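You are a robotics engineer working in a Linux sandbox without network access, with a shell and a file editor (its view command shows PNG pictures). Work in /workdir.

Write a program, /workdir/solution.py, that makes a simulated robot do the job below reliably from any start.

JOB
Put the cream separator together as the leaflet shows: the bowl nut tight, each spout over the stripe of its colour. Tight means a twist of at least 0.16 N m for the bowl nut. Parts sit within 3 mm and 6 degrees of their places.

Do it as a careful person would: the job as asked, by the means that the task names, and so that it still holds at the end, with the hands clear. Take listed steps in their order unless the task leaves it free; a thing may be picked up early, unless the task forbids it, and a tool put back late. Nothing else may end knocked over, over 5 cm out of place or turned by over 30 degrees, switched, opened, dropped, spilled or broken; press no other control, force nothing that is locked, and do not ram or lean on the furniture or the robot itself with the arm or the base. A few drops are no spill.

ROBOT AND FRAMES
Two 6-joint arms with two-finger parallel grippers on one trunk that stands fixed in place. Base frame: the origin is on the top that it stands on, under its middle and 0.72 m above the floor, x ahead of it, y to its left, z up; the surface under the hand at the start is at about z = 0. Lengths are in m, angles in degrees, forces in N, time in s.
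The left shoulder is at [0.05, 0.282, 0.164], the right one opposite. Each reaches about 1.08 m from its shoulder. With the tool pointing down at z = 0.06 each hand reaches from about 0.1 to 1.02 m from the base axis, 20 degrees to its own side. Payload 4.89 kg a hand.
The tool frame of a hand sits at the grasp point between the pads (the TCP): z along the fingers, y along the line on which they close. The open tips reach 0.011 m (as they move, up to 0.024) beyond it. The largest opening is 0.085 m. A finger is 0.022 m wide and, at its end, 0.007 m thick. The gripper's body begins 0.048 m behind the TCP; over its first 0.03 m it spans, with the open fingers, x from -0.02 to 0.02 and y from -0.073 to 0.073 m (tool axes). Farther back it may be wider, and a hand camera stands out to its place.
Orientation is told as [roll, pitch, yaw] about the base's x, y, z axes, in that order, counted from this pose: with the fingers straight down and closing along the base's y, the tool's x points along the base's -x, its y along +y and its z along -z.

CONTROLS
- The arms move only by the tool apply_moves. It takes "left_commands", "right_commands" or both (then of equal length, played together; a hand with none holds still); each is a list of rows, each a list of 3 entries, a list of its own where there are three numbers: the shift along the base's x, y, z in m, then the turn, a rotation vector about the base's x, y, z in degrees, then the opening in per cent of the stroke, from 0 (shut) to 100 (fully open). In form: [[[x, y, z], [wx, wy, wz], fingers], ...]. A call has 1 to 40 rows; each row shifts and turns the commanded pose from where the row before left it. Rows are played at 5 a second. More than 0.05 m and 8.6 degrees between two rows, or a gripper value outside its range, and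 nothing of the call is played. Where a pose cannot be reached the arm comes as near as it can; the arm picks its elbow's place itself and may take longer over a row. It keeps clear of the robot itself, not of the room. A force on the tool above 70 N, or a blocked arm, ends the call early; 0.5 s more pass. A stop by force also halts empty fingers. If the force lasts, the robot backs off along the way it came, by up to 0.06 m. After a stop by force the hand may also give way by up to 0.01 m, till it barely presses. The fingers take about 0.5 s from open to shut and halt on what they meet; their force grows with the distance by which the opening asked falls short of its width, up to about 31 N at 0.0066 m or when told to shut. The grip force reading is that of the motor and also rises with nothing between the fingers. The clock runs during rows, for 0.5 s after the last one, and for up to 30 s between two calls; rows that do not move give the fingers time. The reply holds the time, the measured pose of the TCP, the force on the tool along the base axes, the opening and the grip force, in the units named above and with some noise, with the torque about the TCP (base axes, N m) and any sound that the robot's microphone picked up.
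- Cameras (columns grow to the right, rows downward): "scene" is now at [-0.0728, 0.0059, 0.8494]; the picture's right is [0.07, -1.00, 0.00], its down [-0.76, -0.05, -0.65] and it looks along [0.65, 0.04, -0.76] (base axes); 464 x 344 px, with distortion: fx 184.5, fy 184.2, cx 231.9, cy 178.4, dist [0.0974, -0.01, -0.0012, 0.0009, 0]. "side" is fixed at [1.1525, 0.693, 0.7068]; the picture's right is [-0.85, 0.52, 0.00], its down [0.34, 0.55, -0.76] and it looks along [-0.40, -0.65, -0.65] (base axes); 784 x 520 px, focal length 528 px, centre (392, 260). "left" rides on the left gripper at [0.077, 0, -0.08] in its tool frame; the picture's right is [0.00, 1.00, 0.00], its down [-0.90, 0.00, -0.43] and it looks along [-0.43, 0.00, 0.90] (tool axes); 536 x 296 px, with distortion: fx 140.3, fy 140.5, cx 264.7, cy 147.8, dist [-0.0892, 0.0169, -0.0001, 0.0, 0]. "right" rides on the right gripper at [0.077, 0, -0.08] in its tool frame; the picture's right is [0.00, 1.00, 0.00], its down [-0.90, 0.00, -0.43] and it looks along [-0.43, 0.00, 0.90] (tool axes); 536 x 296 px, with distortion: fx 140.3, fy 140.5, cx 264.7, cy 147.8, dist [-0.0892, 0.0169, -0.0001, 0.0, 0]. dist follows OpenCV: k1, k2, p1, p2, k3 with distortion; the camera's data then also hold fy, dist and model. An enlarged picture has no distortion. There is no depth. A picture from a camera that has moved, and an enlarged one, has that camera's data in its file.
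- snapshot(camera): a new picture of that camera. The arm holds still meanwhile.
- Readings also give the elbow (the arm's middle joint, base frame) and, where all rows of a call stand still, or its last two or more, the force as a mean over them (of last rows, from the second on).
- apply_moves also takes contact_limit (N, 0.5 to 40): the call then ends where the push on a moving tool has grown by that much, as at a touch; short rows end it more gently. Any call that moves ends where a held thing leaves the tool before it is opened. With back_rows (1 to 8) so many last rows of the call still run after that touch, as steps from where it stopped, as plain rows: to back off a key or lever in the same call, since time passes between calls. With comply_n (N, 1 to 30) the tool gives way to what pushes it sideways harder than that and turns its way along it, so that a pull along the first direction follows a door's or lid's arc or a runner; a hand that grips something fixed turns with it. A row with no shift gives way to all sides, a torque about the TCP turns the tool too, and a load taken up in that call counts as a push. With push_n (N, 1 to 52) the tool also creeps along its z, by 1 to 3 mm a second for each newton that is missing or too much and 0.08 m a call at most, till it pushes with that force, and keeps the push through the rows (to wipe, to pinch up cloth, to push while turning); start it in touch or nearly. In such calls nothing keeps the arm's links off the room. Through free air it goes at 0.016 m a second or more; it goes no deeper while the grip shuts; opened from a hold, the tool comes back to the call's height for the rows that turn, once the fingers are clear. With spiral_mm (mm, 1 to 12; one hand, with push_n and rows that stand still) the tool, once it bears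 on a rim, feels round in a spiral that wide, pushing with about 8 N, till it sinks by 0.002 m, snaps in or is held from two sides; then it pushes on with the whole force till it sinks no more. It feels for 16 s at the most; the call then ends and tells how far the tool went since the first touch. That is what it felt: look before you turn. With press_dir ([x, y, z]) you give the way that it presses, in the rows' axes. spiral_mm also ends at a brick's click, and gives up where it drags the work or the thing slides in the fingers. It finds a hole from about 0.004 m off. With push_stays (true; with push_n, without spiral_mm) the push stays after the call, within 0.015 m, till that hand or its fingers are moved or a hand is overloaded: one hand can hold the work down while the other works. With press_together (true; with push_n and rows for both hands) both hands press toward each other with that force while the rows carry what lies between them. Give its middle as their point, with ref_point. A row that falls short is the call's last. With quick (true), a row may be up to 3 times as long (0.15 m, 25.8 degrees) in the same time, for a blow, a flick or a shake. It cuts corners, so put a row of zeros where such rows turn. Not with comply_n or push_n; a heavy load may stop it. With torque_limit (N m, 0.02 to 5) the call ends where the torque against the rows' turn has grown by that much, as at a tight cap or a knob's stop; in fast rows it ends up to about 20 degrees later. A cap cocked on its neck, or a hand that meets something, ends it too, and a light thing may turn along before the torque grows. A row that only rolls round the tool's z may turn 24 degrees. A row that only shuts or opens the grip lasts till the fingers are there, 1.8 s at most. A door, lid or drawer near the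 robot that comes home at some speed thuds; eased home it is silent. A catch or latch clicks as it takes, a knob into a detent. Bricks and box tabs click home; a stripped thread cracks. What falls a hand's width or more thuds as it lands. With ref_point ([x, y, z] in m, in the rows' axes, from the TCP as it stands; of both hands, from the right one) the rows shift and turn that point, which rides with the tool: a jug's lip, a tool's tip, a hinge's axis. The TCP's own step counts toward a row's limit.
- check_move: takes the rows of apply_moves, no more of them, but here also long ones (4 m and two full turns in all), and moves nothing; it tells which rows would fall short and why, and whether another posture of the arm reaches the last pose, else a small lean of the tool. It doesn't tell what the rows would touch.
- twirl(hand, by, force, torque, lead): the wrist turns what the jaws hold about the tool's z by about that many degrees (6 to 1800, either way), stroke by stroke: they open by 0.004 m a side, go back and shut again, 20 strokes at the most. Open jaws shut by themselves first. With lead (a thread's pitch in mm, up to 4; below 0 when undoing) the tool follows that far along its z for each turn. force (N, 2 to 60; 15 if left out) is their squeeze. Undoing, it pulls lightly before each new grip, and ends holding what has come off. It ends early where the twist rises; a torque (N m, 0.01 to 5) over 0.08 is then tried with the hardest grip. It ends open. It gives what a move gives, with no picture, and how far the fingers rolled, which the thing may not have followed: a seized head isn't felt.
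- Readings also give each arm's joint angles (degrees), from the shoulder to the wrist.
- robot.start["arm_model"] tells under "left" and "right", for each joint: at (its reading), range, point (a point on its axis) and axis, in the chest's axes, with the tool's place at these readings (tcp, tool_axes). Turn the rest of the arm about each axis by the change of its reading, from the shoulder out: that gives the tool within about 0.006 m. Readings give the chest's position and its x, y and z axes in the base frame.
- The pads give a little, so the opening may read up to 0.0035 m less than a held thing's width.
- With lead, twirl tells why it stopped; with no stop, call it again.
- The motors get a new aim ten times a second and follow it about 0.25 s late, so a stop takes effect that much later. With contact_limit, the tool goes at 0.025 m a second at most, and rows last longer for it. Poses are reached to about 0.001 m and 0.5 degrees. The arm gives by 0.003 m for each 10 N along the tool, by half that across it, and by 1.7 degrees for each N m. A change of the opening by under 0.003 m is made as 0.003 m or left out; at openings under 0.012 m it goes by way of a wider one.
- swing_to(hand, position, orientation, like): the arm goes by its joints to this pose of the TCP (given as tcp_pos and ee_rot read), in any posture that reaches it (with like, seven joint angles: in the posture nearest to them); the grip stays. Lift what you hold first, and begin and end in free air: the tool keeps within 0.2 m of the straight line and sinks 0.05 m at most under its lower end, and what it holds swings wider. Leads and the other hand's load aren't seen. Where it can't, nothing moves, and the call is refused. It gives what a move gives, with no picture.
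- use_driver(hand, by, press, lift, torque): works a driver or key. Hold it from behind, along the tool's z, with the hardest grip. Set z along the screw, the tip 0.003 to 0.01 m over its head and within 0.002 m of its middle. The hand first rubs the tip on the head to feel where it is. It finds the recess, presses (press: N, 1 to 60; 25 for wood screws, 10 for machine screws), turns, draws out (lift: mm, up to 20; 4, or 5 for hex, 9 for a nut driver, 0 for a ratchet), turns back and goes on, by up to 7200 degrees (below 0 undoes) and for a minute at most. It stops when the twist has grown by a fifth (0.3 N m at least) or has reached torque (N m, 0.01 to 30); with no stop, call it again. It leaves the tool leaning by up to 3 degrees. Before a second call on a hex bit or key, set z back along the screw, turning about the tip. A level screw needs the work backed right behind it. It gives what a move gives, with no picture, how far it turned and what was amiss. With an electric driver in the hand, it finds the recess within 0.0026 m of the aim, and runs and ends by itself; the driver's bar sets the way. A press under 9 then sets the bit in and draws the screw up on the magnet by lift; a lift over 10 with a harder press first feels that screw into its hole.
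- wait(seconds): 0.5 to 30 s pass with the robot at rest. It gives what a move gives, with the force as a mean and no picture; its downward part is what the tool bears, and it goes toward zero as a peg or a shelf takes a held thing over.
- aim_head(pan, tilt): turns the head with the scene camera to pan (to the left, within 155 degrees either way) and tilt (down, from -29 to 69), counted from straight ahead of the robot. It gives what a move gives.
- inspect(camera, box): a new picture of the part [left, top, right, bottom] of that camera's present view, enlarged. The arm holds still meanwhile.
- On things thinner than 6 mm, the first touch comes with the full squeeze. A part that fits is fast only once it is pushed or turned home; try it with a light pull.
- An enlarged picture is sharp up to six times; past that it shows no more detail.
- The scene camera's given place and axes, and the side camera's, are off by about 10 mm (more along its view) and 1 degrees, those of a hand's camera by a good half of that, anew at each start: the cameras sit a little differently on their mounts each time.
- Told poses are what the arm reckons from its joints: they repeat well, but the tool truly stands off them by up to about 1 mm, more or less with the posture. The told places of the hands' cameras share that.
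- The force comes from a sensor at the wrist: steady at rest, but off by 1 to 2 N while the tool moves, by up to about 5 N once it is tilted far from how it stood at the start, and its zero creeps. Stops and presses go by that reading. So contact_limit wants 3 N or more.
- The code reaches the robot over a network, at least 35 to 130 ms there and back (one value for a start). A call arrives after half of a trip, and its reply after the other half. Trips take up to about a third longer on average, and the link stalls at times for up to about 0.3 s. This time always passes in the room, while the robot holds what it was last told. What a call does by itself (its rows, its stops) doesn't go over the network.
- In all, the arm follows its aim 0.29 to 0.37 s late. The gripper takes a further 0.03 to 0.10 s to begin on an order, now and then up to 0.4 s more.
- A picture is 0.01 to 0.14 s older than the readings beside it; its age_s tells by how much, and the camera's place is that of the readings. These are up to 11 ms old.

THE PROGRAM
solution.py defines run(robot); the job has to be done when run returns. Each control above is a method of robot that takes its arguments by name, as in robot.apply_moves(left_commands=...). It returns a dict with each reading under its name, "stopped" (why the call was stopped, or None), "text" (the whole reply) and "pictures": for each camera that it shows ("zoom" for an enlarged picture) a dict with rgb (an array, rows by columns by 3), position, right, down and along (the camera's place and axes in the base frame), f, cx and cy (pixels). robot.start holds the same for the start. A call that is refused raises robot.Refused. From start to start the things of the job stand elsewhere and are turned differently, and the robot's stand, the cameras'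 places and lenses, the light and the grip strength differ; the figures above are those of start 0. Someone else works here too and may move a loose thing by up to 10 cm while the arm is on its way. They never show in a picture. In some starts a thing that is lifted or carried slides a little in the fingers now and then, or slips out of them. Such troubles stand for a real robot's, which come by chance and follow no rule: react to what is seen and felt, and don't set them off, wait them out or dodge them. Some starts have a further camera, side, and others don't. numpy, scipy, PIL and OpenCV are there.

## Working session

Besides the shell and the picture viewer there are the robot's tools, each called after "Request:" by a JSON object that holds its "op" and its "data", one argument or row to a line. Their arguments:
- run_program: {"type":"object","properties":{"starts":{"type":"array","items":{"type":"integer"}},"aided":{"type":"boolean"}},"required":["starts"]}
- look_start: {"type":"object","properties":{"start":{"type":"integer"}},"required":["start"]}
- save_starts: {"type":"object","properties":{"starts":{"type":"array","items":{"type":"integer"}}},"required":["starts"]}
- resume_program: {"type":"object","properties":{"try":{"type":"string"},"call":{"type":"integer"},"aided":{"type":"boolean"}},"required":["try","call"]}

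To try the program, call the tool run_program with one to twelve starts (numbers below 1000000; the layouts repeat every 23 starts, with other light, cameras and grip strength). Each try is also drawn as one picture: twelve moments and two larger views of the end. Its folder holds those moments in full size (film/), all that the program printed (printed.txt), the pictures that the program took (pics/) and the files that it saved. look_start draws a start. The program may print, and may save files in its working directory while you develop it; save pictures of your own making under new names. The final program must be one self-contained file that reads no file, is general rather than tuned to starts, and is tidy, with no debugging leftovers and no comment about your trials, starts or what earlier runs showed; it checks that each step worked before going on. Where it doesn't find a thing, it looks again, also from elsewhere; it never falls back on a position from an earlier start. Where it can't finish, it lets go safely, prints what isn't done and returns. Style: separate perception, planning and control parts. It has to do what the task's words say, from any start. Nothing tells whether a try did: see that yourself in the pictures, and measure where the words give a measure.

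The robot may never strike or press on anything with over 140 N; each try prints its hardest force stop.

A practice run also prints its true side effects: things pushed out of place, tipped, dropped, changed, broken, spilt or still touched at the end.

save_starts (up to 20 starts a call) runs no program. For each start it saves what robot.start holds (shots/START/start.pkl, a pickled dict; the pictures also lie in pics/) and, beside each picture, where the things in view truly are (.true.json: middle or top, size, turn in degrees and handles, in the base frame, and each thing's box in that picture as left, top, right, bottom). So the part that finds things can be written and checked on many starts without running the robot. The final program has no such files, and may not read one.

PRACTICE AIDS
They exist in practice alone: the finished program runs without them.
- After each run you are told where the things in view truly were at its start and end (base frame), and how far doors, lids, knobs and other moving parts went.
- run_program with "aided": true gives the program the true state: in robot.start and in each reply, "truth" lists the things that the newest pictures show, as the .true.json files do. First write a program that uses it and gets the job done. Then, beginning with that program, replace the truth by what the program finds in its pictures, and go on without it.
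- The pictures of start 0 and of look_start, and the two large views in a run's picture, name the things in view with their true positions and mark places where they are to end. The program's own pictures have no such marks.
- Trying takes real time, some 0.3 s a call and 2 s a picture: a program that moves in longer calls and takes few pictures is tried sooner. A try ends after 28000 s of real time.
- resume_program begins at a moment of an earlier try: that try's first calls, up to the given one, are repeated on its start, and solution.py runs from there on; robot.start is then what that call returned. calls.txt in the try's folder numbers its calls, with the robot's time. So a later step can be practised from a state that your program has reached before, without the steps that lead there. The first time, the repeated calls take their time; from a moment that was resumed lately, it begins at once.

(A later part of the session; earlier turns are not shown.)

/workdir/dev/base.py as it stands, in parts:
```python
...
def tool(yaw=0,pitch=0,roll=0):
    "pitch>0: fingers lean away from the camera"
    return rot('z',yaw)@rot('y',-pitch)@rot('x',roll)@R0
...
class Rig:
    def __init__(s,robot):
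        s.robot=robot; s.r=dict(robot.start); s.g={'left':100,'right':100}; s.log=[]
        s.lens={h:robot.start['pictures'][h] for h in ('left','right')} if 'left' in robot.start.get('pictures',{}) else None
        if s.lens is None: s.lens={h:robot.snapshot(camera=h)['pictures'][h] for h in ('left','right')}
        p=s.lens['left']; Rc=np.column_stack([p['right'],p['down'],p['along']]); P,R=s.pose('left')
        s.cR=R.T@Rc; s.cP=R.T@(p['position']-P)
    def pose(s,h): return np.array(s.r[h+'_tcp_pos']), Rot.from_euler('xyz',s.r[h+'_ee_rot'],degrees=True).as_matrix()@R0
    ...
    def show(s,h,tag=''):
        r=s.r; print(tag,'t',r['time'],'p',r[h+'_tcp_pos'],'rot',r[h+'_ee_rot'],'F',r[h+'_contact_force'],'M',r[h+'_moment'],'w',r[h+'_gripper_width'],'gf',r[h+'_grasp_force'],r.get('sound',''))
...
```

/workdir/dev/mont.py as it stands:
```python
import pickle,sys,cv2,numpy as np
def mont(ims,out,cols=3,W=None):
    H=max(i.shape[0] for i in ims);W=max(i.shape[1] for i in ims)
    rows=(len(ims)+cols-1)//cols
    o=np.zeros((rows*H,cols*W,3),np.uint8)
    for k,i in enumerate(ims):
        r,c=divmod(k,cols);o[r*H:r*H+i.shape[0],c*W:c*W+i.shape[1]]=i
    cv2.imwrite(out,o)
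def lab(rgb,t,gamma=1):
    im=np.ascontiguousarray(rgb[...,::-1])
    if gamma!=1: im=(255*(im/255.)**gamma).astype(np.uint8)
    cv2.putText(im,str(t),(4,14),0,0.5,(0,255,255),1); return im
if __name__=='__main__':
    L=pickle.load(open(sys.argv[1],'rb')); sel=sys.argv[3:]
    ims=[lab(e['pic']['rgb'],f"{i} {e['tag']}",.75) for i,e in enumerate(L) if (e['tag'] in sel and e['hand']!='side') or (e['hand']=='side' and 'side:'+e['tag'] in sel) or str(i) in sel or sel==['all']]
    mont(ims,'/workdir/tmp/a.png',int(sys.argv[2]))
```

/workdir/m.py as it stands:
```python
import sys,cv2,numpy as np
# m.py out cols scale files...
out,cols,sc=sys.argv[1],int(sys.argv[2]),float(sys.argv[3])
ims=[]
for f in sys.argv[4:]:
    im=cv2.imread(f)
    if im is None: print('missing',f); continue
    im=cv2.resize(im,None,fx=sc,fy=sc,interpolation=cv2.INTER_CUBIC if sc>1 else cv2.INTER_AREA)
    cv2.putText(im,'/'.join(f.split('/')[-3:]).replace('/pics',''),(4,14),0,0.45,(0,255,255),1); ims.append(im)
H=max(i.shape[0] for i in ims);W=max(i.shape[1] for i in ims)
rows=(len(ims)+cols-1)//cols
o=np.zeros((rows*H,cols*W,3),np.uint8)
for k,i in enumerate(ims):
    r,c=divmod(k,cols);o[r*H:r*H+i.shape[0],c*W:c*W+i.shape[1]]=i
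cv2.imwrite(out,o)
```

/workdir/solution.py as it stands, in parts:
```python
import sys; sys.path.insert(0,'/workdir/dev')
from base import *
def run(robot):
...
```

View /workdir/tmp/b.png

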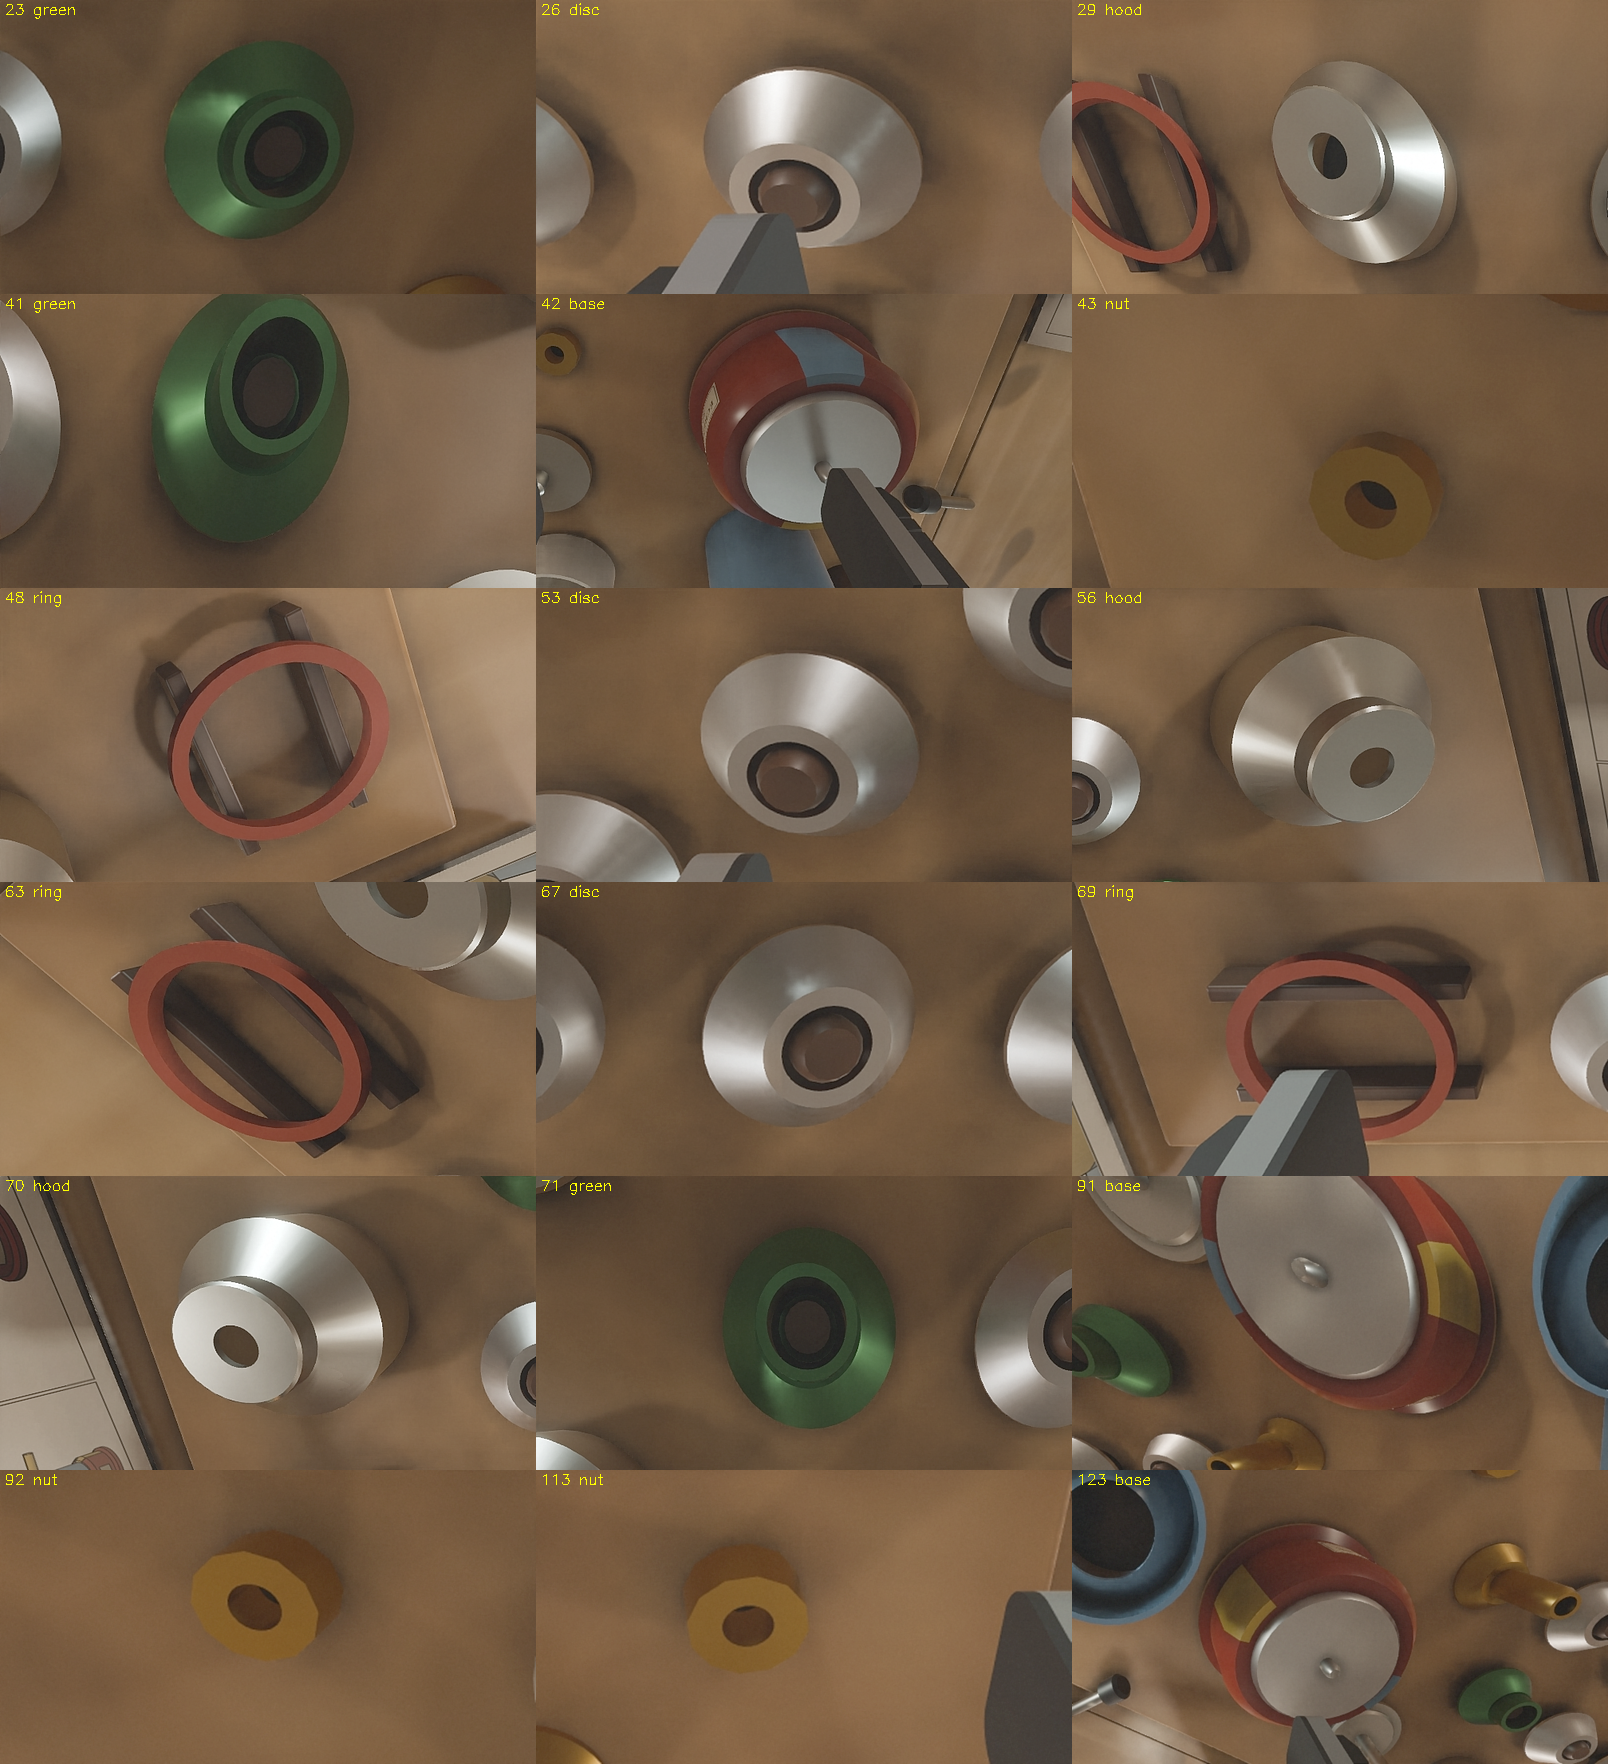

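View /workdir/tmp/a.png

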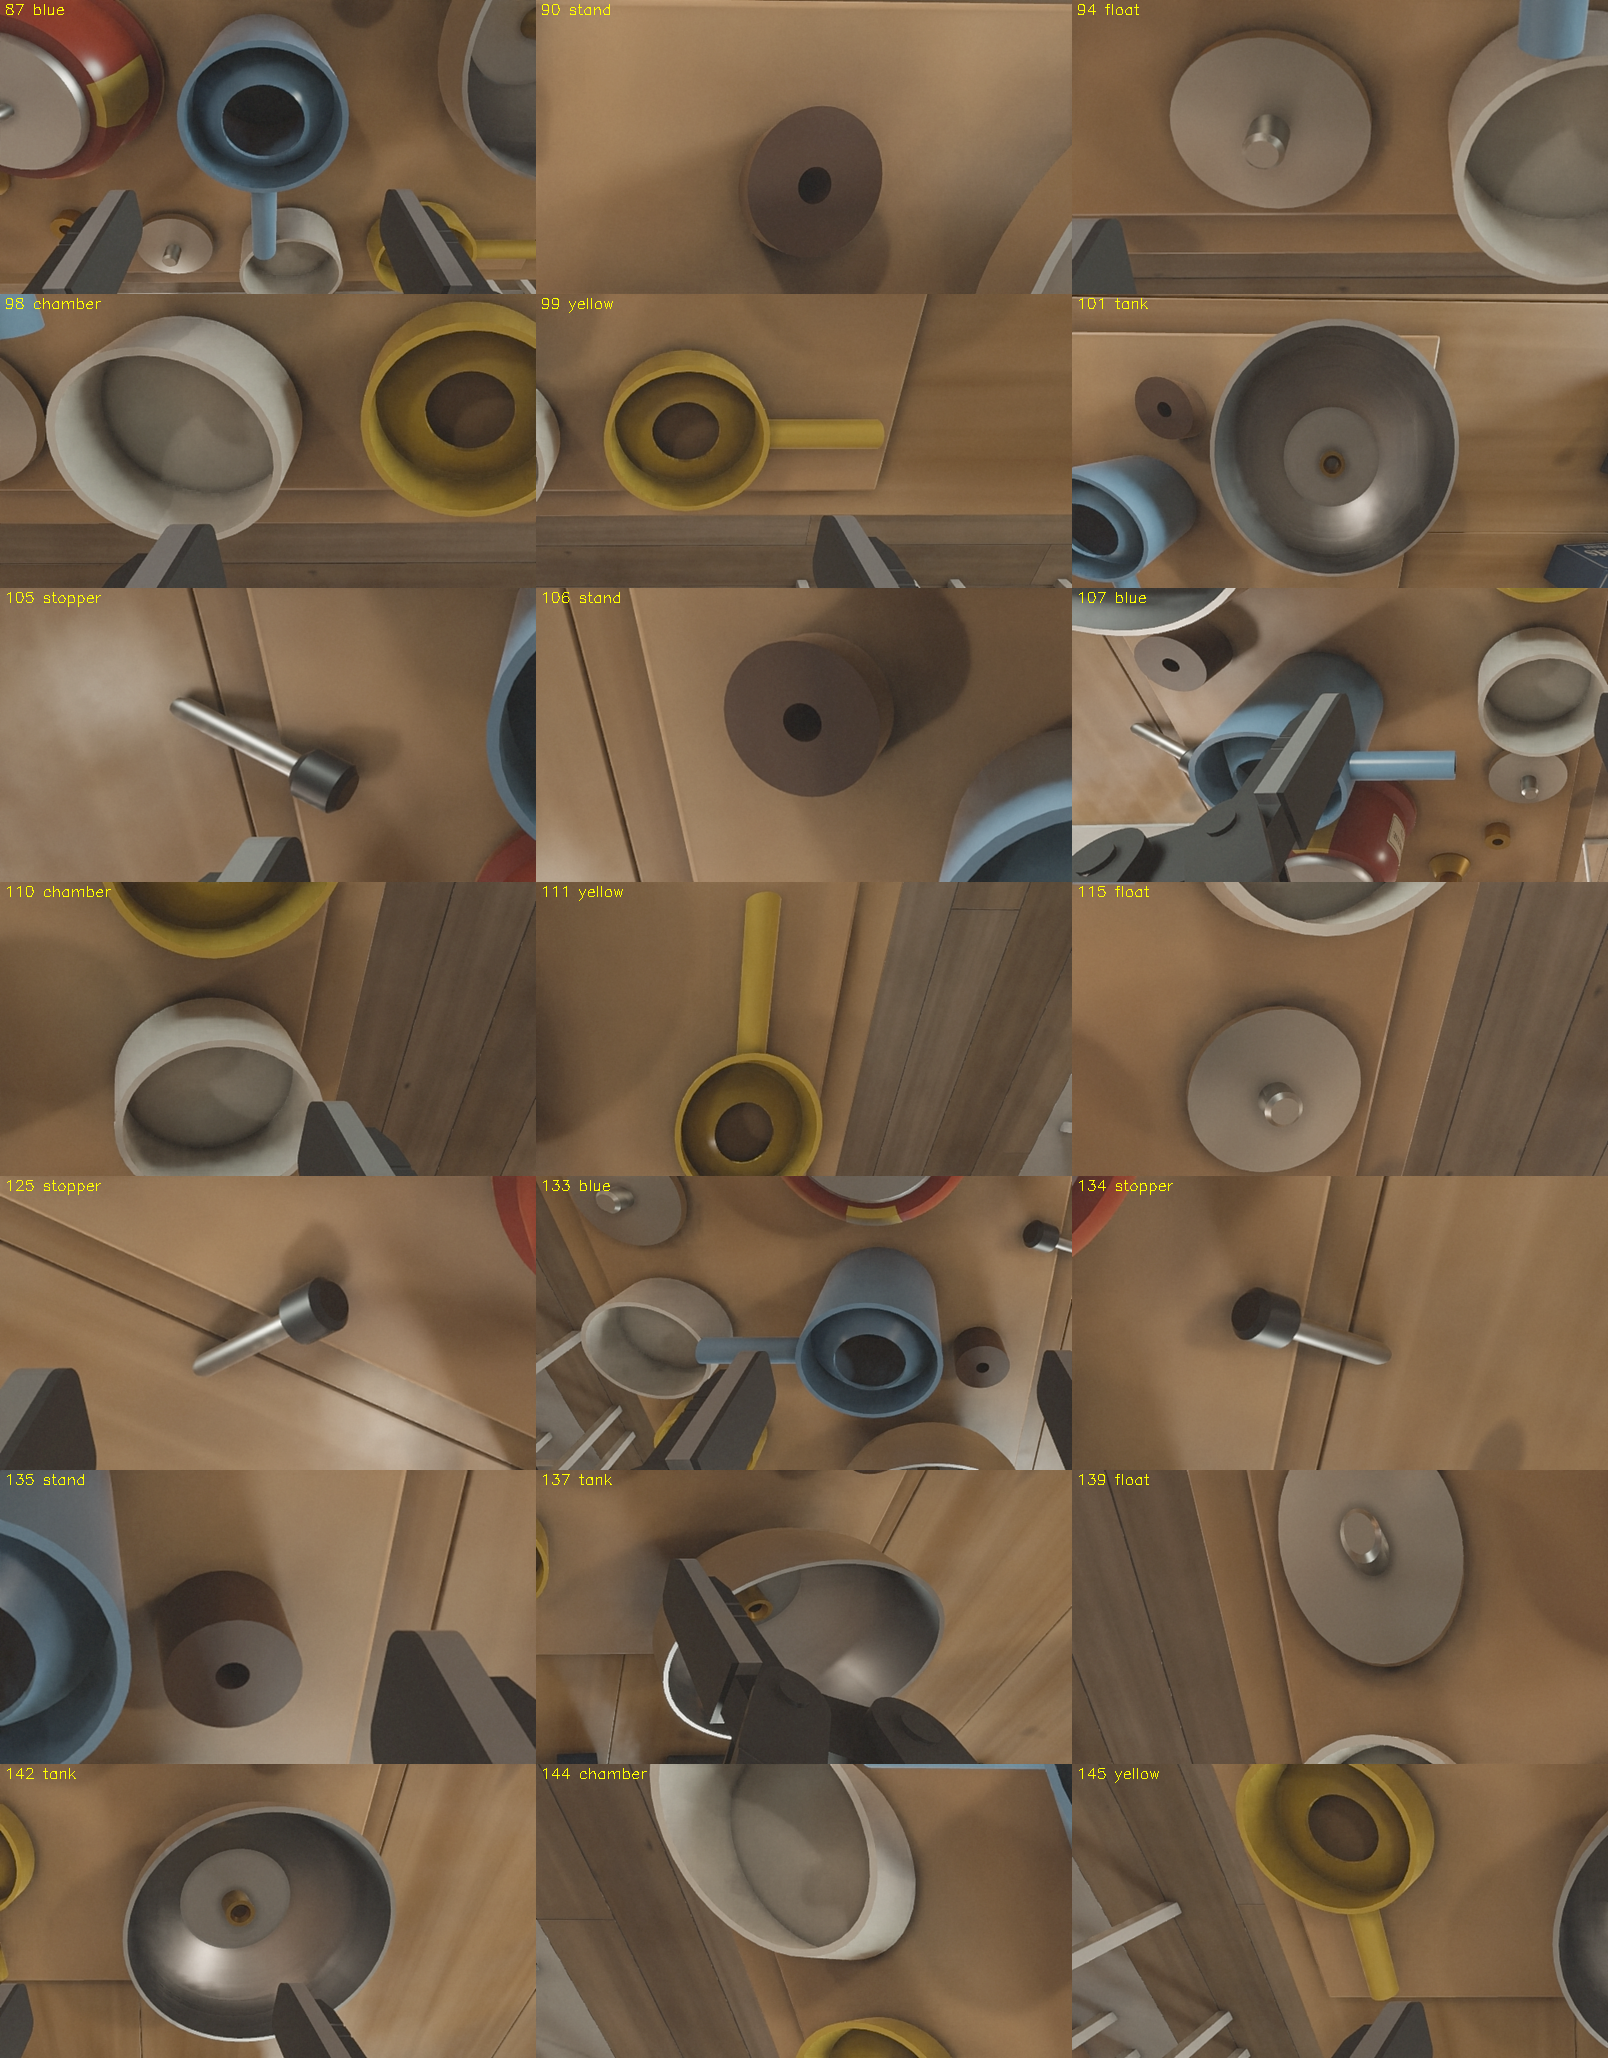

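```bash
mkdir -p /workdir/src; cd /workdir
cat > src/10_geometry.py <<'E'
# --------------------------------------------------------------------------- geometry

MM = 0.001
UP = np.array([0.0, 0.0, 1.0])


def unit(v):
    return v / np.linalg.norm(v, axis=-1, keepdims=True)


def turn(axis, degrees):
    return Rotation.from_euler(axis, degrees, degrees=True).as_matrix()


def spin(vector):
    """The rotation matrix of a rotation vector in radians."""
    return Rotation.from_rotvec(vector).as_matrix()


def between(a, b):
    """The shortest rotation that takes direction a to direction b."""
    return Rotation.align_vectors([b], [a])[0].as_matrix()


def angle(a, b):
    return float(np.degrees(np.arccos(np.clip(unit(a) @ unit(b), -1, 1))))


def wrap(degrees):
    return (degrees + 180) % 360 - 180


def heading(v):
    return float(np.degrees(np.arctan2(v[1], v[0])))


def level(degrees):
    """The level unit vector with that heading."""
    return np.array([np.cos(np.radians(degrees)), np.sin(np.radians(degrees)), 0.0])


def gap(a, b):
    """The distance between two points as seen from above."""
    return float(np.hypot(a[0] - b[0], a[1] - b[1]))


class Pose:
    """A place p and the axes R (as columns) of a frame."""

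    def __init__(self, p=(0, 0, 0), R=None):
        self.p = np.array(p, float)
        self.R = np.eye(3) if R is None else np.array(R, float)

    def __mul__(self, other):
        return Pose(self.p + self.R @ other.p, self.R @ other.R)

    def inverse(self):
        return Pose(-self.R.T @ self.p, self.R.T)

    def out(self, points):
        return np.asarray(points) @ self.R.T + self.p

    def into(self, points):
        return (np.asarray(points) - self.p) @ self.R

    def shifted(self, shift):
        return Pose(self.p + shift, self.R)

    def raised(self, height):
        return self.shifted(UP * height)

    @property
    def axis(self):
        return self.R[:, 2]

    @property
    def tilt(self):
        return angle(self.axis, UP)

    @property
    def yaw(self):
        return heading(self.R[:, 0])


class Lathe:
    """A turned solid. Its outline is (radius, height) in mm, counter-clockwise; a third entry 0
    marks a corner that shows no edge."""

    def __init__(self, outline):
        self.corners = np.array([c[:2] for c in outline], float) * MM
        self.sharp = np.array([len(c) == 2 and c[0] > 0 for c in outline])
        self.sides = np.roll(self.corners, -1, axis=0) - self.corners
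        self.normals = unit(self.sides)[:, ::-1] * [1, -1]
        self.real = self.corners[:, 0] + np.roll(self.corners[:, 0], -1) > 0

    @staticmethod
    def _round(rz, phi):
        rz = np.broadcast_to(rz, (len(phi), 2))
        return np.column_stack([rz[:, 0] * np.cos(phi), rz[:, 0] * np.sin(phi), rz[:, 1]])

    def edges(self, eye, spacing):
        """Points on the rims and on the outline as seen from eye, with tangents and normals."""
        found = []
        for k in np.flatnonzero(self.sharp):
            count = max(10, int(2 * np.pi * self.corners[k, 0] / spacing))
            phi = (np.arange(count) + 0.37 * k) * 2 * np.pi / count
            found.append((self._round(self.corners[k], phi), self._round((1, 0), phi + np.pi / 2),
                          self._round(unit(self.normals[k] + self.normals[k - 1]), phi)))
        for k in np.flatnonzero(self.real):
            corner, side, normal = self.corners[k], self.sides[k], self.normals[k]
            count = int(np.linalg.norm(side) / spacing)
            reach = normal[0] * np.hypot(eye[0], eye[1])
            need = normal[0] * corner[0] - normal[1] * (eye[2] - corner[1])
            if count and abs(need) < abs(reach):
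                along = corner + side * (np.arange(count)[:, None] + 0.5) / count
                for sign in (-1, 1):
                    phi = np.full(count, np.arctan2(eye[1], eye[0]) + sign * np.arccos(need / reach))
                    found.append((self._round(along, phi), self._round(unit(side), phi), self._round(normal, phi)))
        return [np.vstack(column) for column in zip(*found)] if found else [np.zeros((0, 3))] * 3

    def surface(self, spacing):
        """Points spread evenly over the surface, with their normals."""
        found = []
        for k in np.flatnonzero(self.real):
            rows = max(1, round(np.linalg.norm(self.sides[k]) / spacing))
            for row in range(rows):
                rz = self.corners[k] + self.sides[k] * (row + 0.5) / rows
                count = max(4, int(2 * np.pi * rz[0] / spacing))
                phi = (np.arange(count) + 0.37 * row) * 2 * np.pi / count
                found.append((self._round(rz, phi), self._round(self.normals[k], phi)))
        return [np.vstack(column) for column in zip(*found)]

    def hides(self, points, eye):
        """Whether the solid lies between each point and the eye."""
        ray = eye - points
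        (r0, z0), (dr, dz) = self.corners[self.real].T, self.sides[self.real].T
        dz = np.where(np.abs(dz) < 1e-6, 1e-6, dz)
        share0, share1 = (points[:, 2:] - z0) / dz, ray[:, 2:] / dz
        wide0, wide1 = r0 + dr * share0, dr * share1
        a = (ray[:, :2] ** 2).sum(1, keepdims=True) - wide1 ** 2
        b = (ray[:, :2] * points[:, :2]).sum(1, keepdims=True) - wide0 * wide1
        c = (points[:, :2] ** 2).sum(1, keepdims=True) - wide0 ** 2
        hidden = np.zeros(len(points), bool)
        with np.errstate(invalid="ignore", divide="ignore"):
            root = np.sqrt(b * b - a * c)
            for t in ((-b - root) / a, (-b + root) / a):
                share = share0 + t * share1
                hidden |= ((t > 0) & (t < 1) & (share >= 0) & (share <= 1)).any(1)
        return hidden
E
cat > src/30_vision.py <<'E'
# --------------------------------------------------------------------------- perception: pictures and fits

def finger_reach(width):
    """How far the finger tips stand out beyond the TCP at an opening."""
    return float(np.sqrt(0.05715 ** 2 - (width / 2 - 0.0052) ** 2) - 0.0321)


def finger_boxes(width):
    """Boxes (low corner, high corner) in the tool frame that cover the gripper."""
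    tip, half = finger_reach(width), width / 2
    one = [((-0.0125, half - 0.0012, tip - 0.042), (0.0125, half + 0.0095, tip + 0.0015)),
           ((-0.009, half, tip - 0.042), (0.009, half + 0.014, tip - 0.014)),
           ((-0.021, min(half - 0.004, 0.012), -0.08), (0.021, half + 0.04, tip - 0.036))]
    other = [((lo[0], -hi[1], lo[2]), (hi[0], -lo[1], hi[2])) for lo, hi in one]
    return np.array(one + other + [((-0.04, -0.045, -0.14), (0.04, 0.045, -0.048))])


def sample(image, uv):
    """The image's values at the pixels uv (any leading shape)."""
    flat = uv.reshape(-1, 2).astype(np.float32)
    count, columns = len(flat), 4096
    if count > columns:
        flat = np.pad(flat, ((0, -count % columns), (0, 0))).reshape(-1, columns, 2)
    else:
        flat = np.pad(flat, ((0, 1), (0, 0)))[None]
    values = cv2.remap(image, flat, None, cv2.INTER_LINEAR, borderMode=cv2.BORDER_CONSTANT)
    return values.reshape(-1, *image.shape[2:])[:count].reshape(uv.shape[:-1] + image.shape[2:])


class View:
    """An undistorted picture with its camera, and the hand that carries the camera."""

    def __init__(self, picture, mount=None, tool=None, width=0.085):
        self.rgb = np.asarray(picture["rgb"])[..., :3].astype(np.float32)
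        axes = np.column_stack([picture["right"], picture["down"], picture["along"]])
        self.told = Pose(picture["position"], Rotation.from_matrix(axes).as_matrix())
        self.f, self.centre = picture["f"], np.array([picture["cx"], picture["cy"]]) - 0.5
        self.size = np.array(self.rgb.shape[1::-1])
        self.camera = self.told * (mount or Pose())
        self.tool, self.width = tool, width
        self._slopes, self._fields = None, {}

    def project(self, points):
        q = self.camera.into(points)
        return q[..., :2] / np.maximum(q[..., 2:], 1e-3) * self.f + self.centre

    def pixel_size(self, point):
        return max(self.camera.into(point)[2], 0.02) / self.f

    def shows(self, points, margin=3):
        """Whether the points lie in the picture and are not behind the fingers."""
        uv = self.project(points)
        shown = ((uv >= margin) & (uv < self.size - margin)).all(1) & (self.camera.into(points)[:, 2] > 0.02)
        if self.tool is not None and shown.any():
            eye = self.tool.into(self.camera.p)
            ray = self.tool.into(points[shown]) - eye
            t = (finger_boxes(self.width) - eye)[None] / np.where(ray == 0, 1e-9, ray)[:, None, None, :]
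            enter, leave = t.min(2).max(2), t.max(2).min(2)
            shown[shown] = ~((enter < leave) & (enter > 0) & (enter < 1)).any(1)
        return shown

    @property
    def slopes(self):
        """Slopes of brightness and of two colour differences, along columns and along rows."""
        if self._slopes is None:
            log = np.log(self.rgb + 12)
            grey = cv2.GaussianBlur(log.mean(2), (0, 0), 0.8)
            hues = cv2.GaussianBlur(np.diff(log, axis=2), (0, 0), 1.1) * 1.5
            planes = np.dstack([grey, hues])
            self._slopes = [cv2.Scharr(planes, cv2.CV_32F, *way, scale=1 / 32) for way in ((1, 0), (0, 1))]
            strength = np.sqrt(sum((s ** 2).sum(2) for s in self._slopes))
            self.noise = max(0.004, float(np.percentile(strength[::3, ::3], 35)))
        return self._slopes

    def field(self, blur):
        """How clearly an edge runs through each pixel, as cosine and sine of twice its normal's angle."""
        blur = max(0.5, round(blur * 2) / 2)
        if blur not in self._fields:
            gx, gy = self.slopes
            xx, yy, xy = (gx * gx).sum(2), (gy * gy).sum(2), (gx * gy).sum(2)
            raw = np.dstack([xx - yy, 2 * xy]) / (xx + yy + (4 * self.noise) ** 2)[..., None]
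            self._fields[blur] = cv2.GaussianBlur(raw, (0, 0), blur)
        return self._fields[blur]

    def normals(self, points, tangents):
        along = unit(self.project(points + tangents * 1e-4) - self.project(points) + 1e-12)
        return along[:, ::-1] * [1, -1]

    def visible(self, points, normals, solids):
        """Whether the points can be seen past the solids, given as (shape, pose)."""
        seen = self.shows(points)
        lifted = points + normals * 0.00008
        for shape, pose in solids:
            for lathe, place in shape.pieces:
                if seen.any():
                    frame = pose * place
                    seen[seen] = ~lathe.hides(frame.into(lifted[seen]), frame.into(self.camera.p))
        return seen

    def edges(self, shape, pose, spacing, others=()):
        """The points and tangents of the edges of a shape that this picture should show."""
        found = []
        for lathe, place in shape.pieces:
            frame = pose * place
            points, tangents, normals = lathe.edges(frame.into(self.camera.p), spacing)
            found.append((frame.out(points), tangents @ frame.R.T, normals @ frame.R.T))
        points, tangents, normals = (np.vstack(column) for column in zip(*found))
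        seen = self.visible(points, normals, [(shape, pose), *others])
        return points[seen], tangents[seen]

    def colours(self, shape, pose, others=()):
        """The colours of the picture where it should show the shape's surface."""
        points, normals = pose.out(shape.skin[0]), shape.skin[1] @ pose.R.T
        facing = (unit(self.camera.p - points) * normals).sum(1) > 0.3
        points, normals = points[facing], normals[facing]
        return sample(self.rgb, self.project(points[self.visible(points, normals, [(shape, pose), *others])]))

    def agreement(self, points, tangents, blur, shifts=np.zeros((1, 3))):
        """For each shift and each edge point, how clearly the picture has that edge there (-1 to 1)."""
        n = self.normals(points, tangents)
        doubled = np.column_stack([n[:, 0] ** 2 - n[:, 1] ** 2, 2 * n[:, 0] * n[:, 1]]).astype(np.float32)
        q = self.camera.into(points).astype(np.float32)[None] + (shifts @ self.camera.R).astype(np.float32)[:, None]
        uv = q[..., :2] * (self.f / np.maximum(q[..., 2:], 1e-3)) + self.centre.astype(np.float32)
        return np.einsum("knc,nc->kn", sample(self.field(blur), uv), doubled)

    def offsets(self, points, tangents, span):
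        """For each edge point the distance in pixels to the picture's edge within span, how sure that
        is, and the change of that distance with the point's place."""
        uv, n = self.project(points), self.normals(points, tangents)
        steps = np.arange(-span, span + 0.01, 0.5)
        line = uv[:, None] + steps[:, None] * n[:, None]
        strip = line[:, :, None] + np.array([-1.5, 0, 1.5])[:, None] * (n[:, ::-1] * [1, -1])[:, None, None]
        gx, gy = (sample(s, strip).mean(2) for s in self.slopes)
        nx, ny = n[:, 0, None, None], n[:, 1, None, None]
        across = np.linalg.norm(gx * nx + gy * ny, axis=2)
        aslant = np.linalg.norm(gx * ny - gy * nx, axis=2)[:, 1:-1]
        left, middle, right = across[:, :-2], across[:, 1:-1], across[:, 2:]
        sure = middle ** 2 / (middle ** 2 + (3 * self.noise) ** 2)
        sure *= (middle >= left) & (middle > right) & (aslant < 0.6 * middle)
        best = np.argmax(sure * middle ** 0.25 * np.exp(-(steps[1:-1] / span) ** 2), axis=1)
        left, middle, right, sure = (a[np.arange(len(best)), best] for a in (left, middle, right, sure))
        offset = steps[1:-1][best] + 0.25 * (left - right) / np.minimum(left - 2 * middle + right, -1e-9)
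        q = self.camera.into(points)
        slope = np.column_stack([n, -(n * q[:, :2]).sum(1) / q[:, 2]]) * self.f / q[:, 2:]
        return np.where(sure > 0, offset, 0), sure, slope @ self.camera.R.T
E
cat > src/00_head.py <<'E'
"""Puts a cream separator together with a two-armed robot."""

import cv2
import numpy as np
from scipy.spatial.transform import Rotation
E
cat > dev/geo.py <<'E'
"measure the profiles"
import pickle,sys,copy
for f in ['00_head','10_geometry','30_vision']: exec(open(f'/workdir/src/{f}.py').read())
sys.path.insert(0,'/workdir/dev'); from mont import mont,lab
class Shape:
    def __init__(s,*pieces):
        s.pieces=[(Lathe(o),p) for o,p in pieces]
def tubepose(r,z,deg): return Pose([r*MM,0,z*MM],turn('y',90+deg))
def views(run):
    L=pickle.load(open(f'/workdir/runs/{run}/log.pkl','rb'))
    for e in L:
        e['view']=View(e['pic'],None,Pose(*e['tcp']) if 'tcp' in e else None,e.get('w',.085))
    return L
def draw(v,items,t='',sc=1,gamma=.75):
    im=lab(cv2.resize(v.rgb.astype(np.uint8),None,fx=sc,fy=sc,interpolation=cv2.INTER_CUBIC),t,gamma)
    for shape,pose in items:
        P,T=v.edges(shape,pose,v.pixel_size(pose.p)*7)
        for u in (v.project(P)+.5)*sc-.5: cv2.circle(im,(int(u[0]*16),int(u[1]*16)),12,(0,255,0),-1,cv2.LINE_AA,4)
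    return im
def grid(span,step):
    a=np.arange(-span,span+1e-9,step); return np.array([[x,y,0] for x in a for y in a])
def coarse(v,shape,pose,span,step):
    P,T=v.edges(shape,pose,v.pixel_size(pose.p)*8)
    if len(P)<10: return None,0
    g=grid(span,step); s=v.agreement(P,T,0.5*step/v.pixel_size(pose.p),g).mean(1); k=s.argmax()
    return pose.shifted(g[k]),s[k]
E
cat > dev/g1.py <<'E'
exec(open('/workdir/dev/geo.py').read())
L=views('004_start0')
disc=[(11.6,16),(11.6,14),(27,0,0),(29,0),(29,1.5),(16.4,16)]
S=Shape((disc,Pose()))
pos=dict(disc=[.836,-.296,.022],disc2=[.751,-.386,.022],disc3=[.921,-.206,.022])
ims=[]
for i,e in enumerate(L):
    if e['tag'] in pos and e['hand']=='right':
        v=e['view'];p,s=coarse(v,S,Pose(pos[e['tag']]),.015,.0007)
        print(i,e['tag'],np.round((p.p-pos[e['tag']])*1000,1),round(float(s),2),round(v.noise,4))
        if len(ims)<6: ims.append(draw(v,[(S,p)],i))
mont(ims,'/workdir/tmp/a.png',3)
E
python3 dev/g1.py
```

```text
18 disc [3.2 0.4 0. ] 0.41 0.008
19 disc2 [-0.3 -3.8  0. ] 0.45 0.0063
20 disc3 [6.7 5.3 0. ] 0.42 0.0074
26 disc [ 7.4 -2.4  0. ] 0.41 0.0074
27 disc2 [ 1.8 -9.4  0. ] 0.38 0.0062
28 disc3 [10.9  1.8  0. ] 0.43 0.0071
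33 disc [ 1.8 -3.1  0. ] 0.43 0.0081
34 disc3 [6.7 1.1 0. ] 0.34 0.0077
46 disc [3.2 0.4 0. ] 0.4 0.0081
47 disc2 [-1.7 -3.1  0. ] 0.38 0.0066
53 disc [5.3 3.9 0. ] 0.34 0.0083
54 disc2 [ 0.4 -1.7  0. ] 0.42 0.0069
60 disc [ 6.7 -3.8  0. ] 0.33 0.0078
61 disc2 [  1.8 -13.6   0. ] 0.38 0.0062
62 disc3 [9.5 1.1 0. ] 0.5 0.0079
67 disc [4.6 0.4 0. ] 0.38 0.0083
68 disc2 [-0.3 -8.7  0. ] 0.39 0.0071
74 disc3 [10.9 -3.8  0. ] 0.44 0.0079
81 disc [ 1.1 -5.2  0. ] 0.41 0.0083
82 disc2 [  0.4 -10.1   0. ] 0.6 0.0068
83 disc3 [ 4.6 -0.3  0. ] 0.41 0.0072
```

View /workdir/tmp/a.png

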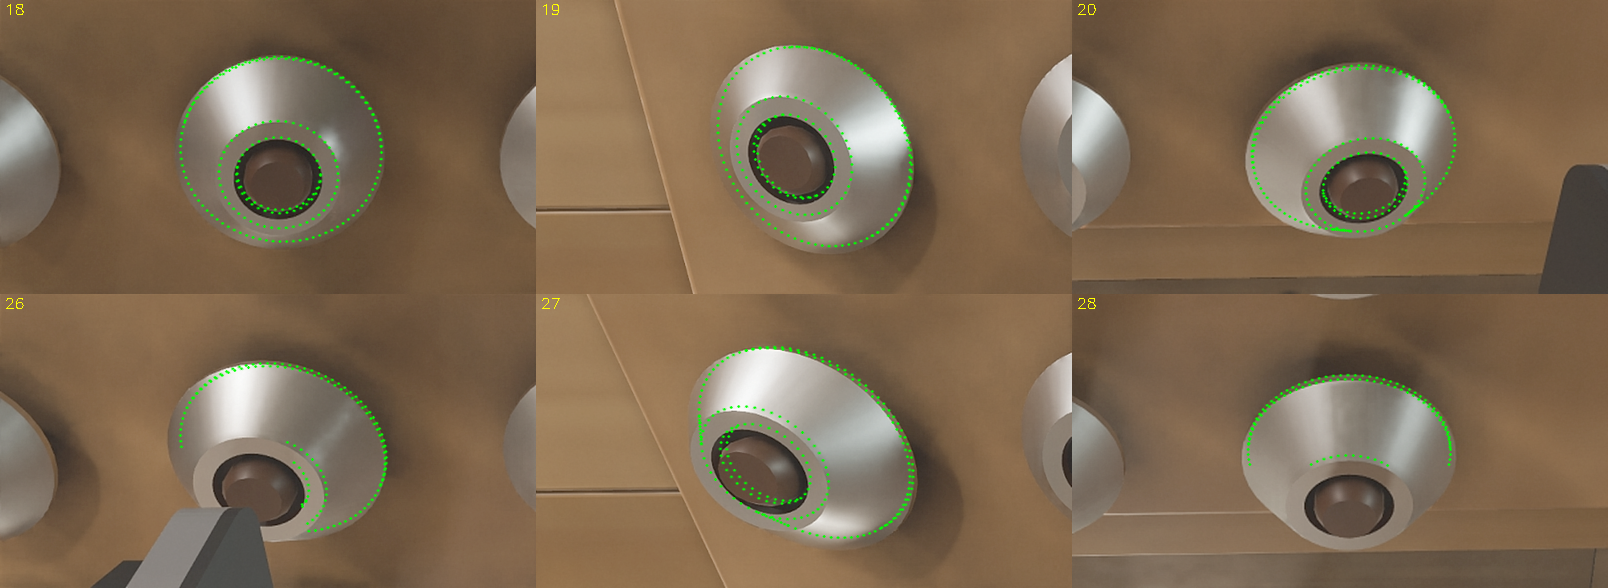

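```bash
cd /workdir; python3 - <<'E'
s=open('src/30_vision.py').read()
s=s.replace("((-0.04, -0.045, -0.14), (0.04, 0.045, -0.048))","((-0.023, -0.045, -0.08), (0.023, 0.045, -0.047))")
open('src/30_vision.py','w').write(s)
E
cat >> dev/geo.py <<'E'
def coarse3(v,shape,pose,span,dz=.015):
    best=(None,-1)
    ray=unit(pose.p-v.camera.p)
    for d in np.arange(-dz,dz+1e-9,.003):
        p,s=coarse(v,shape,pose.shifted(ray*d),span,.001)
        if p is not None and s>best[1]: best=(p,s)
    return best
def bundle(obs,prof,poses,mounts,free_prof,spans=(4,3,3,2,2,2,1.5,1.5),free_mount=True,zfree=(),sig=.002):
    """obs: (view,hand,shape name,pose key). prof: name -> list of [outline,place]. """
    idx={};n=0
    def add(k,m):
        nonlocal n; idx[k]=n; n+=m
    for h in mounts: add(('m',h),6)
    for k in poses: add(('p',k),4)
    for s in prof:
        for j,(o,pl) in enumerate(prof[s]): add(('s',s,j),2*len(o))
    for span in spans:
        H=np.zeros((n,n));b=np.zeros(n);res=[]
        shapes={s:Shape(*prof[s]) for s in prof}
        for v,h,s,k in obs:
            v.camera=v.told*mounts[h]; pose=poses[k]
            P,T=v.edges(shapes[s],pose,v.pixel_size(pose.p)*4)
            if len(P)<5: res.append((0,0,0)); continue
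            off,w,a=v.offsets(P,T,span+.5)
            w=w*np.clip(1-(off/span)**2,0,1)**2
            J=np.zeros((len(P),n))
            i=idx['p',k]; J[:,i:i+3]=a; J[:,i+3]=np.cross(P-pose.p,a)[:,2] if len(prof[s])>1 else 0
            i=idx['m',h]; J[:,i:i+3]=-a@v.camera.R; J[:,i+3:i+6]=-np.cross(P-v.camera.p,a)@v.camera.R
            if s in free_prof:
              for j,(lat,pl) in enumerate(shapes[s].pieces):
                fr=pose*pl; q=fr.into(P); al=a@fr.R; r=np.hypot(q[:,0],q[:,1]); rz=np.c_[r,q[:,2]]
                t=np.clip(((rz[:,None]-lat.corners)*lat.sides).sum(2)/(lat.sides**2).sum(1),0,1)
                d=np.linalg.norm(rz[:,None]-lat.corners-t[...,None]*lat.sides,axis=2); m=d.argmin(1); ar=np.arange(len(P)); t=t[ar,m]; on=d[ar,m]<1e-6
                dr=(al[:,0]*q[:,0]+al[:,1]*q[:,1])/np.maximum(r,1e-9)*on; dz=al[:,2]*on; i=idx['s',s,j]; m2=(m+1)%len(lat.corners)
                J[ar,i+2*m]+=dr*(1-t);J[ar,i+2*m+1]+=dz*(1-t);J[ar,i+2*m2]+=dr*t;J[ar,i+2*m2+1]+=dz*t
            H+=J.T@(J*w[:,None]); b+=J.T@(w*off); res.append((np.sqrt((w*off**2).sum()/max(w.sum(),1e-9)),w.mean(),len(P)))
        D=np.full(n,1/.001**2*3)
        for h in mounts: D[idx['m',h]:idx['m',h]+6]=1e2 if free_mount else 1e16
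        for k in poses:
            D[idx['p',k]:idx['p',k]+4]=[1e3,1e3,1e3 if k in zfree else 1e16,1]
        for s in prof:
            for j,(o,pl) in enumerate(prof[s]):
                i=idx['s',s,j]
                for c,pt in enumerate(o):
                    if pt[0]==0: D[i+2*c]=1e16
                    if pt[1]==0: D[i+2*c+1]=1e16
        x=np.linalg.solve(H+np.diag(D),b)
        for h in mounts: i=idx['m',h]; mounts[h]=mounts[h]*Pose(x[i:i+3],spin(x[i+3:i+6]))
        for k in poses: i=idx['p',k]; poses[k]=Pose(poses[k].p+x[i:i+3],spin([0,0,x[i+3]])@poses[k].R)
        for s in free_prof:
            for j,(o,pl) in enumerate(prof[s]):
                i=idx['s',s,j]
                prof[s][j]=([(pt[0] and pt[0]+x[i+2*c]*1000,pt[1] and pt[1]+x[i+2*c+1]*1000,*pt[2:]) for c,pt in enumerate(o)],pl)
    for v,h,s,k in obs: v.camera=v.told*mounts[h]
    return res
def pp(o): return '['+', '.join('('+', '.join(f'{x:.1f}'.rstrip('0').rstrip('.') if x else '0' for x in c)+')' for c in o)+']'
def pm(m): return np.round(m.p*1000,2),np.round(Rotation.from_matrix(m.R).as_rotvec(degrees=True),3)
def mount_from_points(rows,keys):
    "rows: (told camera pose, point in camera frame, key); keys: key->world point (z fixed)"
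    from scipy.optimize import least_squares
    ks=list(keys)
    def f(x):
        m=Pose(x[:3],spin(x[3:6])); out=[x[:3]*.02,x[3:6]*.02]
        for told,q,k in rows:
            i=6+2*ks.index(k); e=(told*m).into(keys[k]+np.r_[x[i:i+2],0])-q; u=unit(q); out.append(e-.8*u*(e@u))
        return np.concatenate(out)
    r=least_squares(f,np.zeros(6+2*len(ks)),loss='soft_l1',f_scale=.0005,x_scale=.01); x=r.x
    return Pose(x[:3],spin(x[3:6])),{k:keys[k]+np.r_[x[6+2*i:8+2*i],0] for i,k in enumerate(ks)},r.fun[6:].reshape(-1,3)
E
cat > dev/g1.py <<'E'
exec(open('/workdir/dev/geo.py').read())
L=views('004_start0')
prof=dict(disc=[([(11.8,16),(11.8,14,0),(27,0,0),(29,0),(29,1.5),(16.6,16)],Pose())])
S=Shape(*prof['disc'])
pos=dict(disc=[.836,-.296,.022],disc2=[.751,-.386,.022],disc3=[.921,-.206,.022])
rows=[];obs=[]
for i,e in enumerate(L):
    if e['tag'] in pos and e['hand']=='right':
        v=e['view'];p,s=coarse3(v,S,Pose(pos[e['tag']]),.015)
        rows.append((v.told,v.told.into(p.p),e['tag'])); obs.append((v,'right','disc',e['tag']))
m,keys,r=mount_from_points(rows,{k:np.array(p) for k,p in pos.items()})
print(pm(m),keys,np.round(r.std(0)*1000,2))
mounts={'right':m};poses={k:Pose(p) for k,p in keys.items()}
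for it in range(3):
    res=bundle(obs,prof,poses,mounts,['disc'])
    print(pm(mounts['right']),{k:np.round(p.p*1000,1) for k,p in poses.items()},pp(prof['disc'][0][0]),np.round(np.mean(res,0),2))
print(np.round(res,2).T)
mont([draw(o[0],[(Shape(*prof['disc']),poses[o[3]])]) for o in obs[:6]],'/workdir/tmp/a.png',3)
pickle.dump(mounts['right'].__dict__,open('/workdir/tmp/mr.pkl','wb'))
E
python3 dev/g1.py
```

```text
(array([-3.05, -2.51, 10.34]), array([0.194, 0.527, 0.591])) {'disc': array([ 0.83669164, -0.29564922,  0.022     ]), 'disc2': array([ 0.75138378, -0.38608662,  0.022     ]), 'disc3': array([ 0.92208791, -0.20561142,  0.022     ])} [0.31 0.3  0.26]
(array([-2.92, -1.6 , 10.05]), array([0.315, 0.534, 0.545])) {'disc': array([ 836.5, -295.5,   22. ]), 'disc2': array([ 751.4, -385.6,   22. ]), 'disc3': array([ 921.7, -205.5,   22. ])} [(11.6, 17), (11.3, 15.8, 0), (27.8, 0, 0), (28.5, 0), (29.1, 2.6), (16.5, 17.1)] [  0.39   0.72 342.1 ]
(array([-2.92, -1.1 ,  8.97]), array([0.312, 0.535, 0.543])) {'disc': array([ 836.5, -295.5,   22. ]), 'disc2': array([ 751.4, -385.6,   22. ]), 'disc3': array([ 921.6, -205.5,   22. ])} [(11.6, 18.2), (11.3, 17.2, 0), (29.7, 0, 0), (28.2, 0), (29.1, 3.8), (16.5, 18.3)] [  0.37   0.75 291.24]
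(array([-2.92, -0.64,  8.  ]), array([0.311, 0.535, 0.542])) {'disc': array([ 836.5, -295.5,   22. ]), 'disc2': array([ 751.4, -385.6,   22. ]), 'disc3': array([ 921.6, -205.5,   22. ])} [(11.6, 19.3), (11.5, 18.1, 0), (30.7, 0, 0), (28.1, 0), (29.1, 4.8), (16.5, 19.3)] [  0.37   0.76 285.86]
[[4.00e-01 2.10e-01 4.10e-01 2.10e-01 3.20e-01 5.20e-01 3.60e-01 4.70e-01
  5.90e-01 3.10e-01 4.20e-01 2.40e-01 3.20e-01 3.40e-01 2.50e-01 2.20e-01
  5.20e-01 3.90e-01 3.80e-01 6.70e-01 2.40e-01]
 [7.50e-01 8.90e-01 7.90e-01 9.10e-01 8.40e-01 5.60e-01 7.80e-01 7.20e-01
  3.30e-01 8.50e-01 7.60e-01 8.90e-01 8.40e-01 8.30e-01 8.80e-01 8.70e-01
  6.60e-01 7.50e-01 7.80e-01 3.00e-01 8.90e-01]
 [3.22e+02 3.03e+02 3.33e+02 2.18e+02 3.22e+02 3.26e+02 2.52e+02 3.12e+02
  2.67e+02 2.92e+02 3.20e+02 2.93e+02 3.35e+02 3.23e+02 2.38e+02 3.22e+02
  3.50e+02 2.45e+02 3.14e+02 5.60e+01 2.60e+02]]
```

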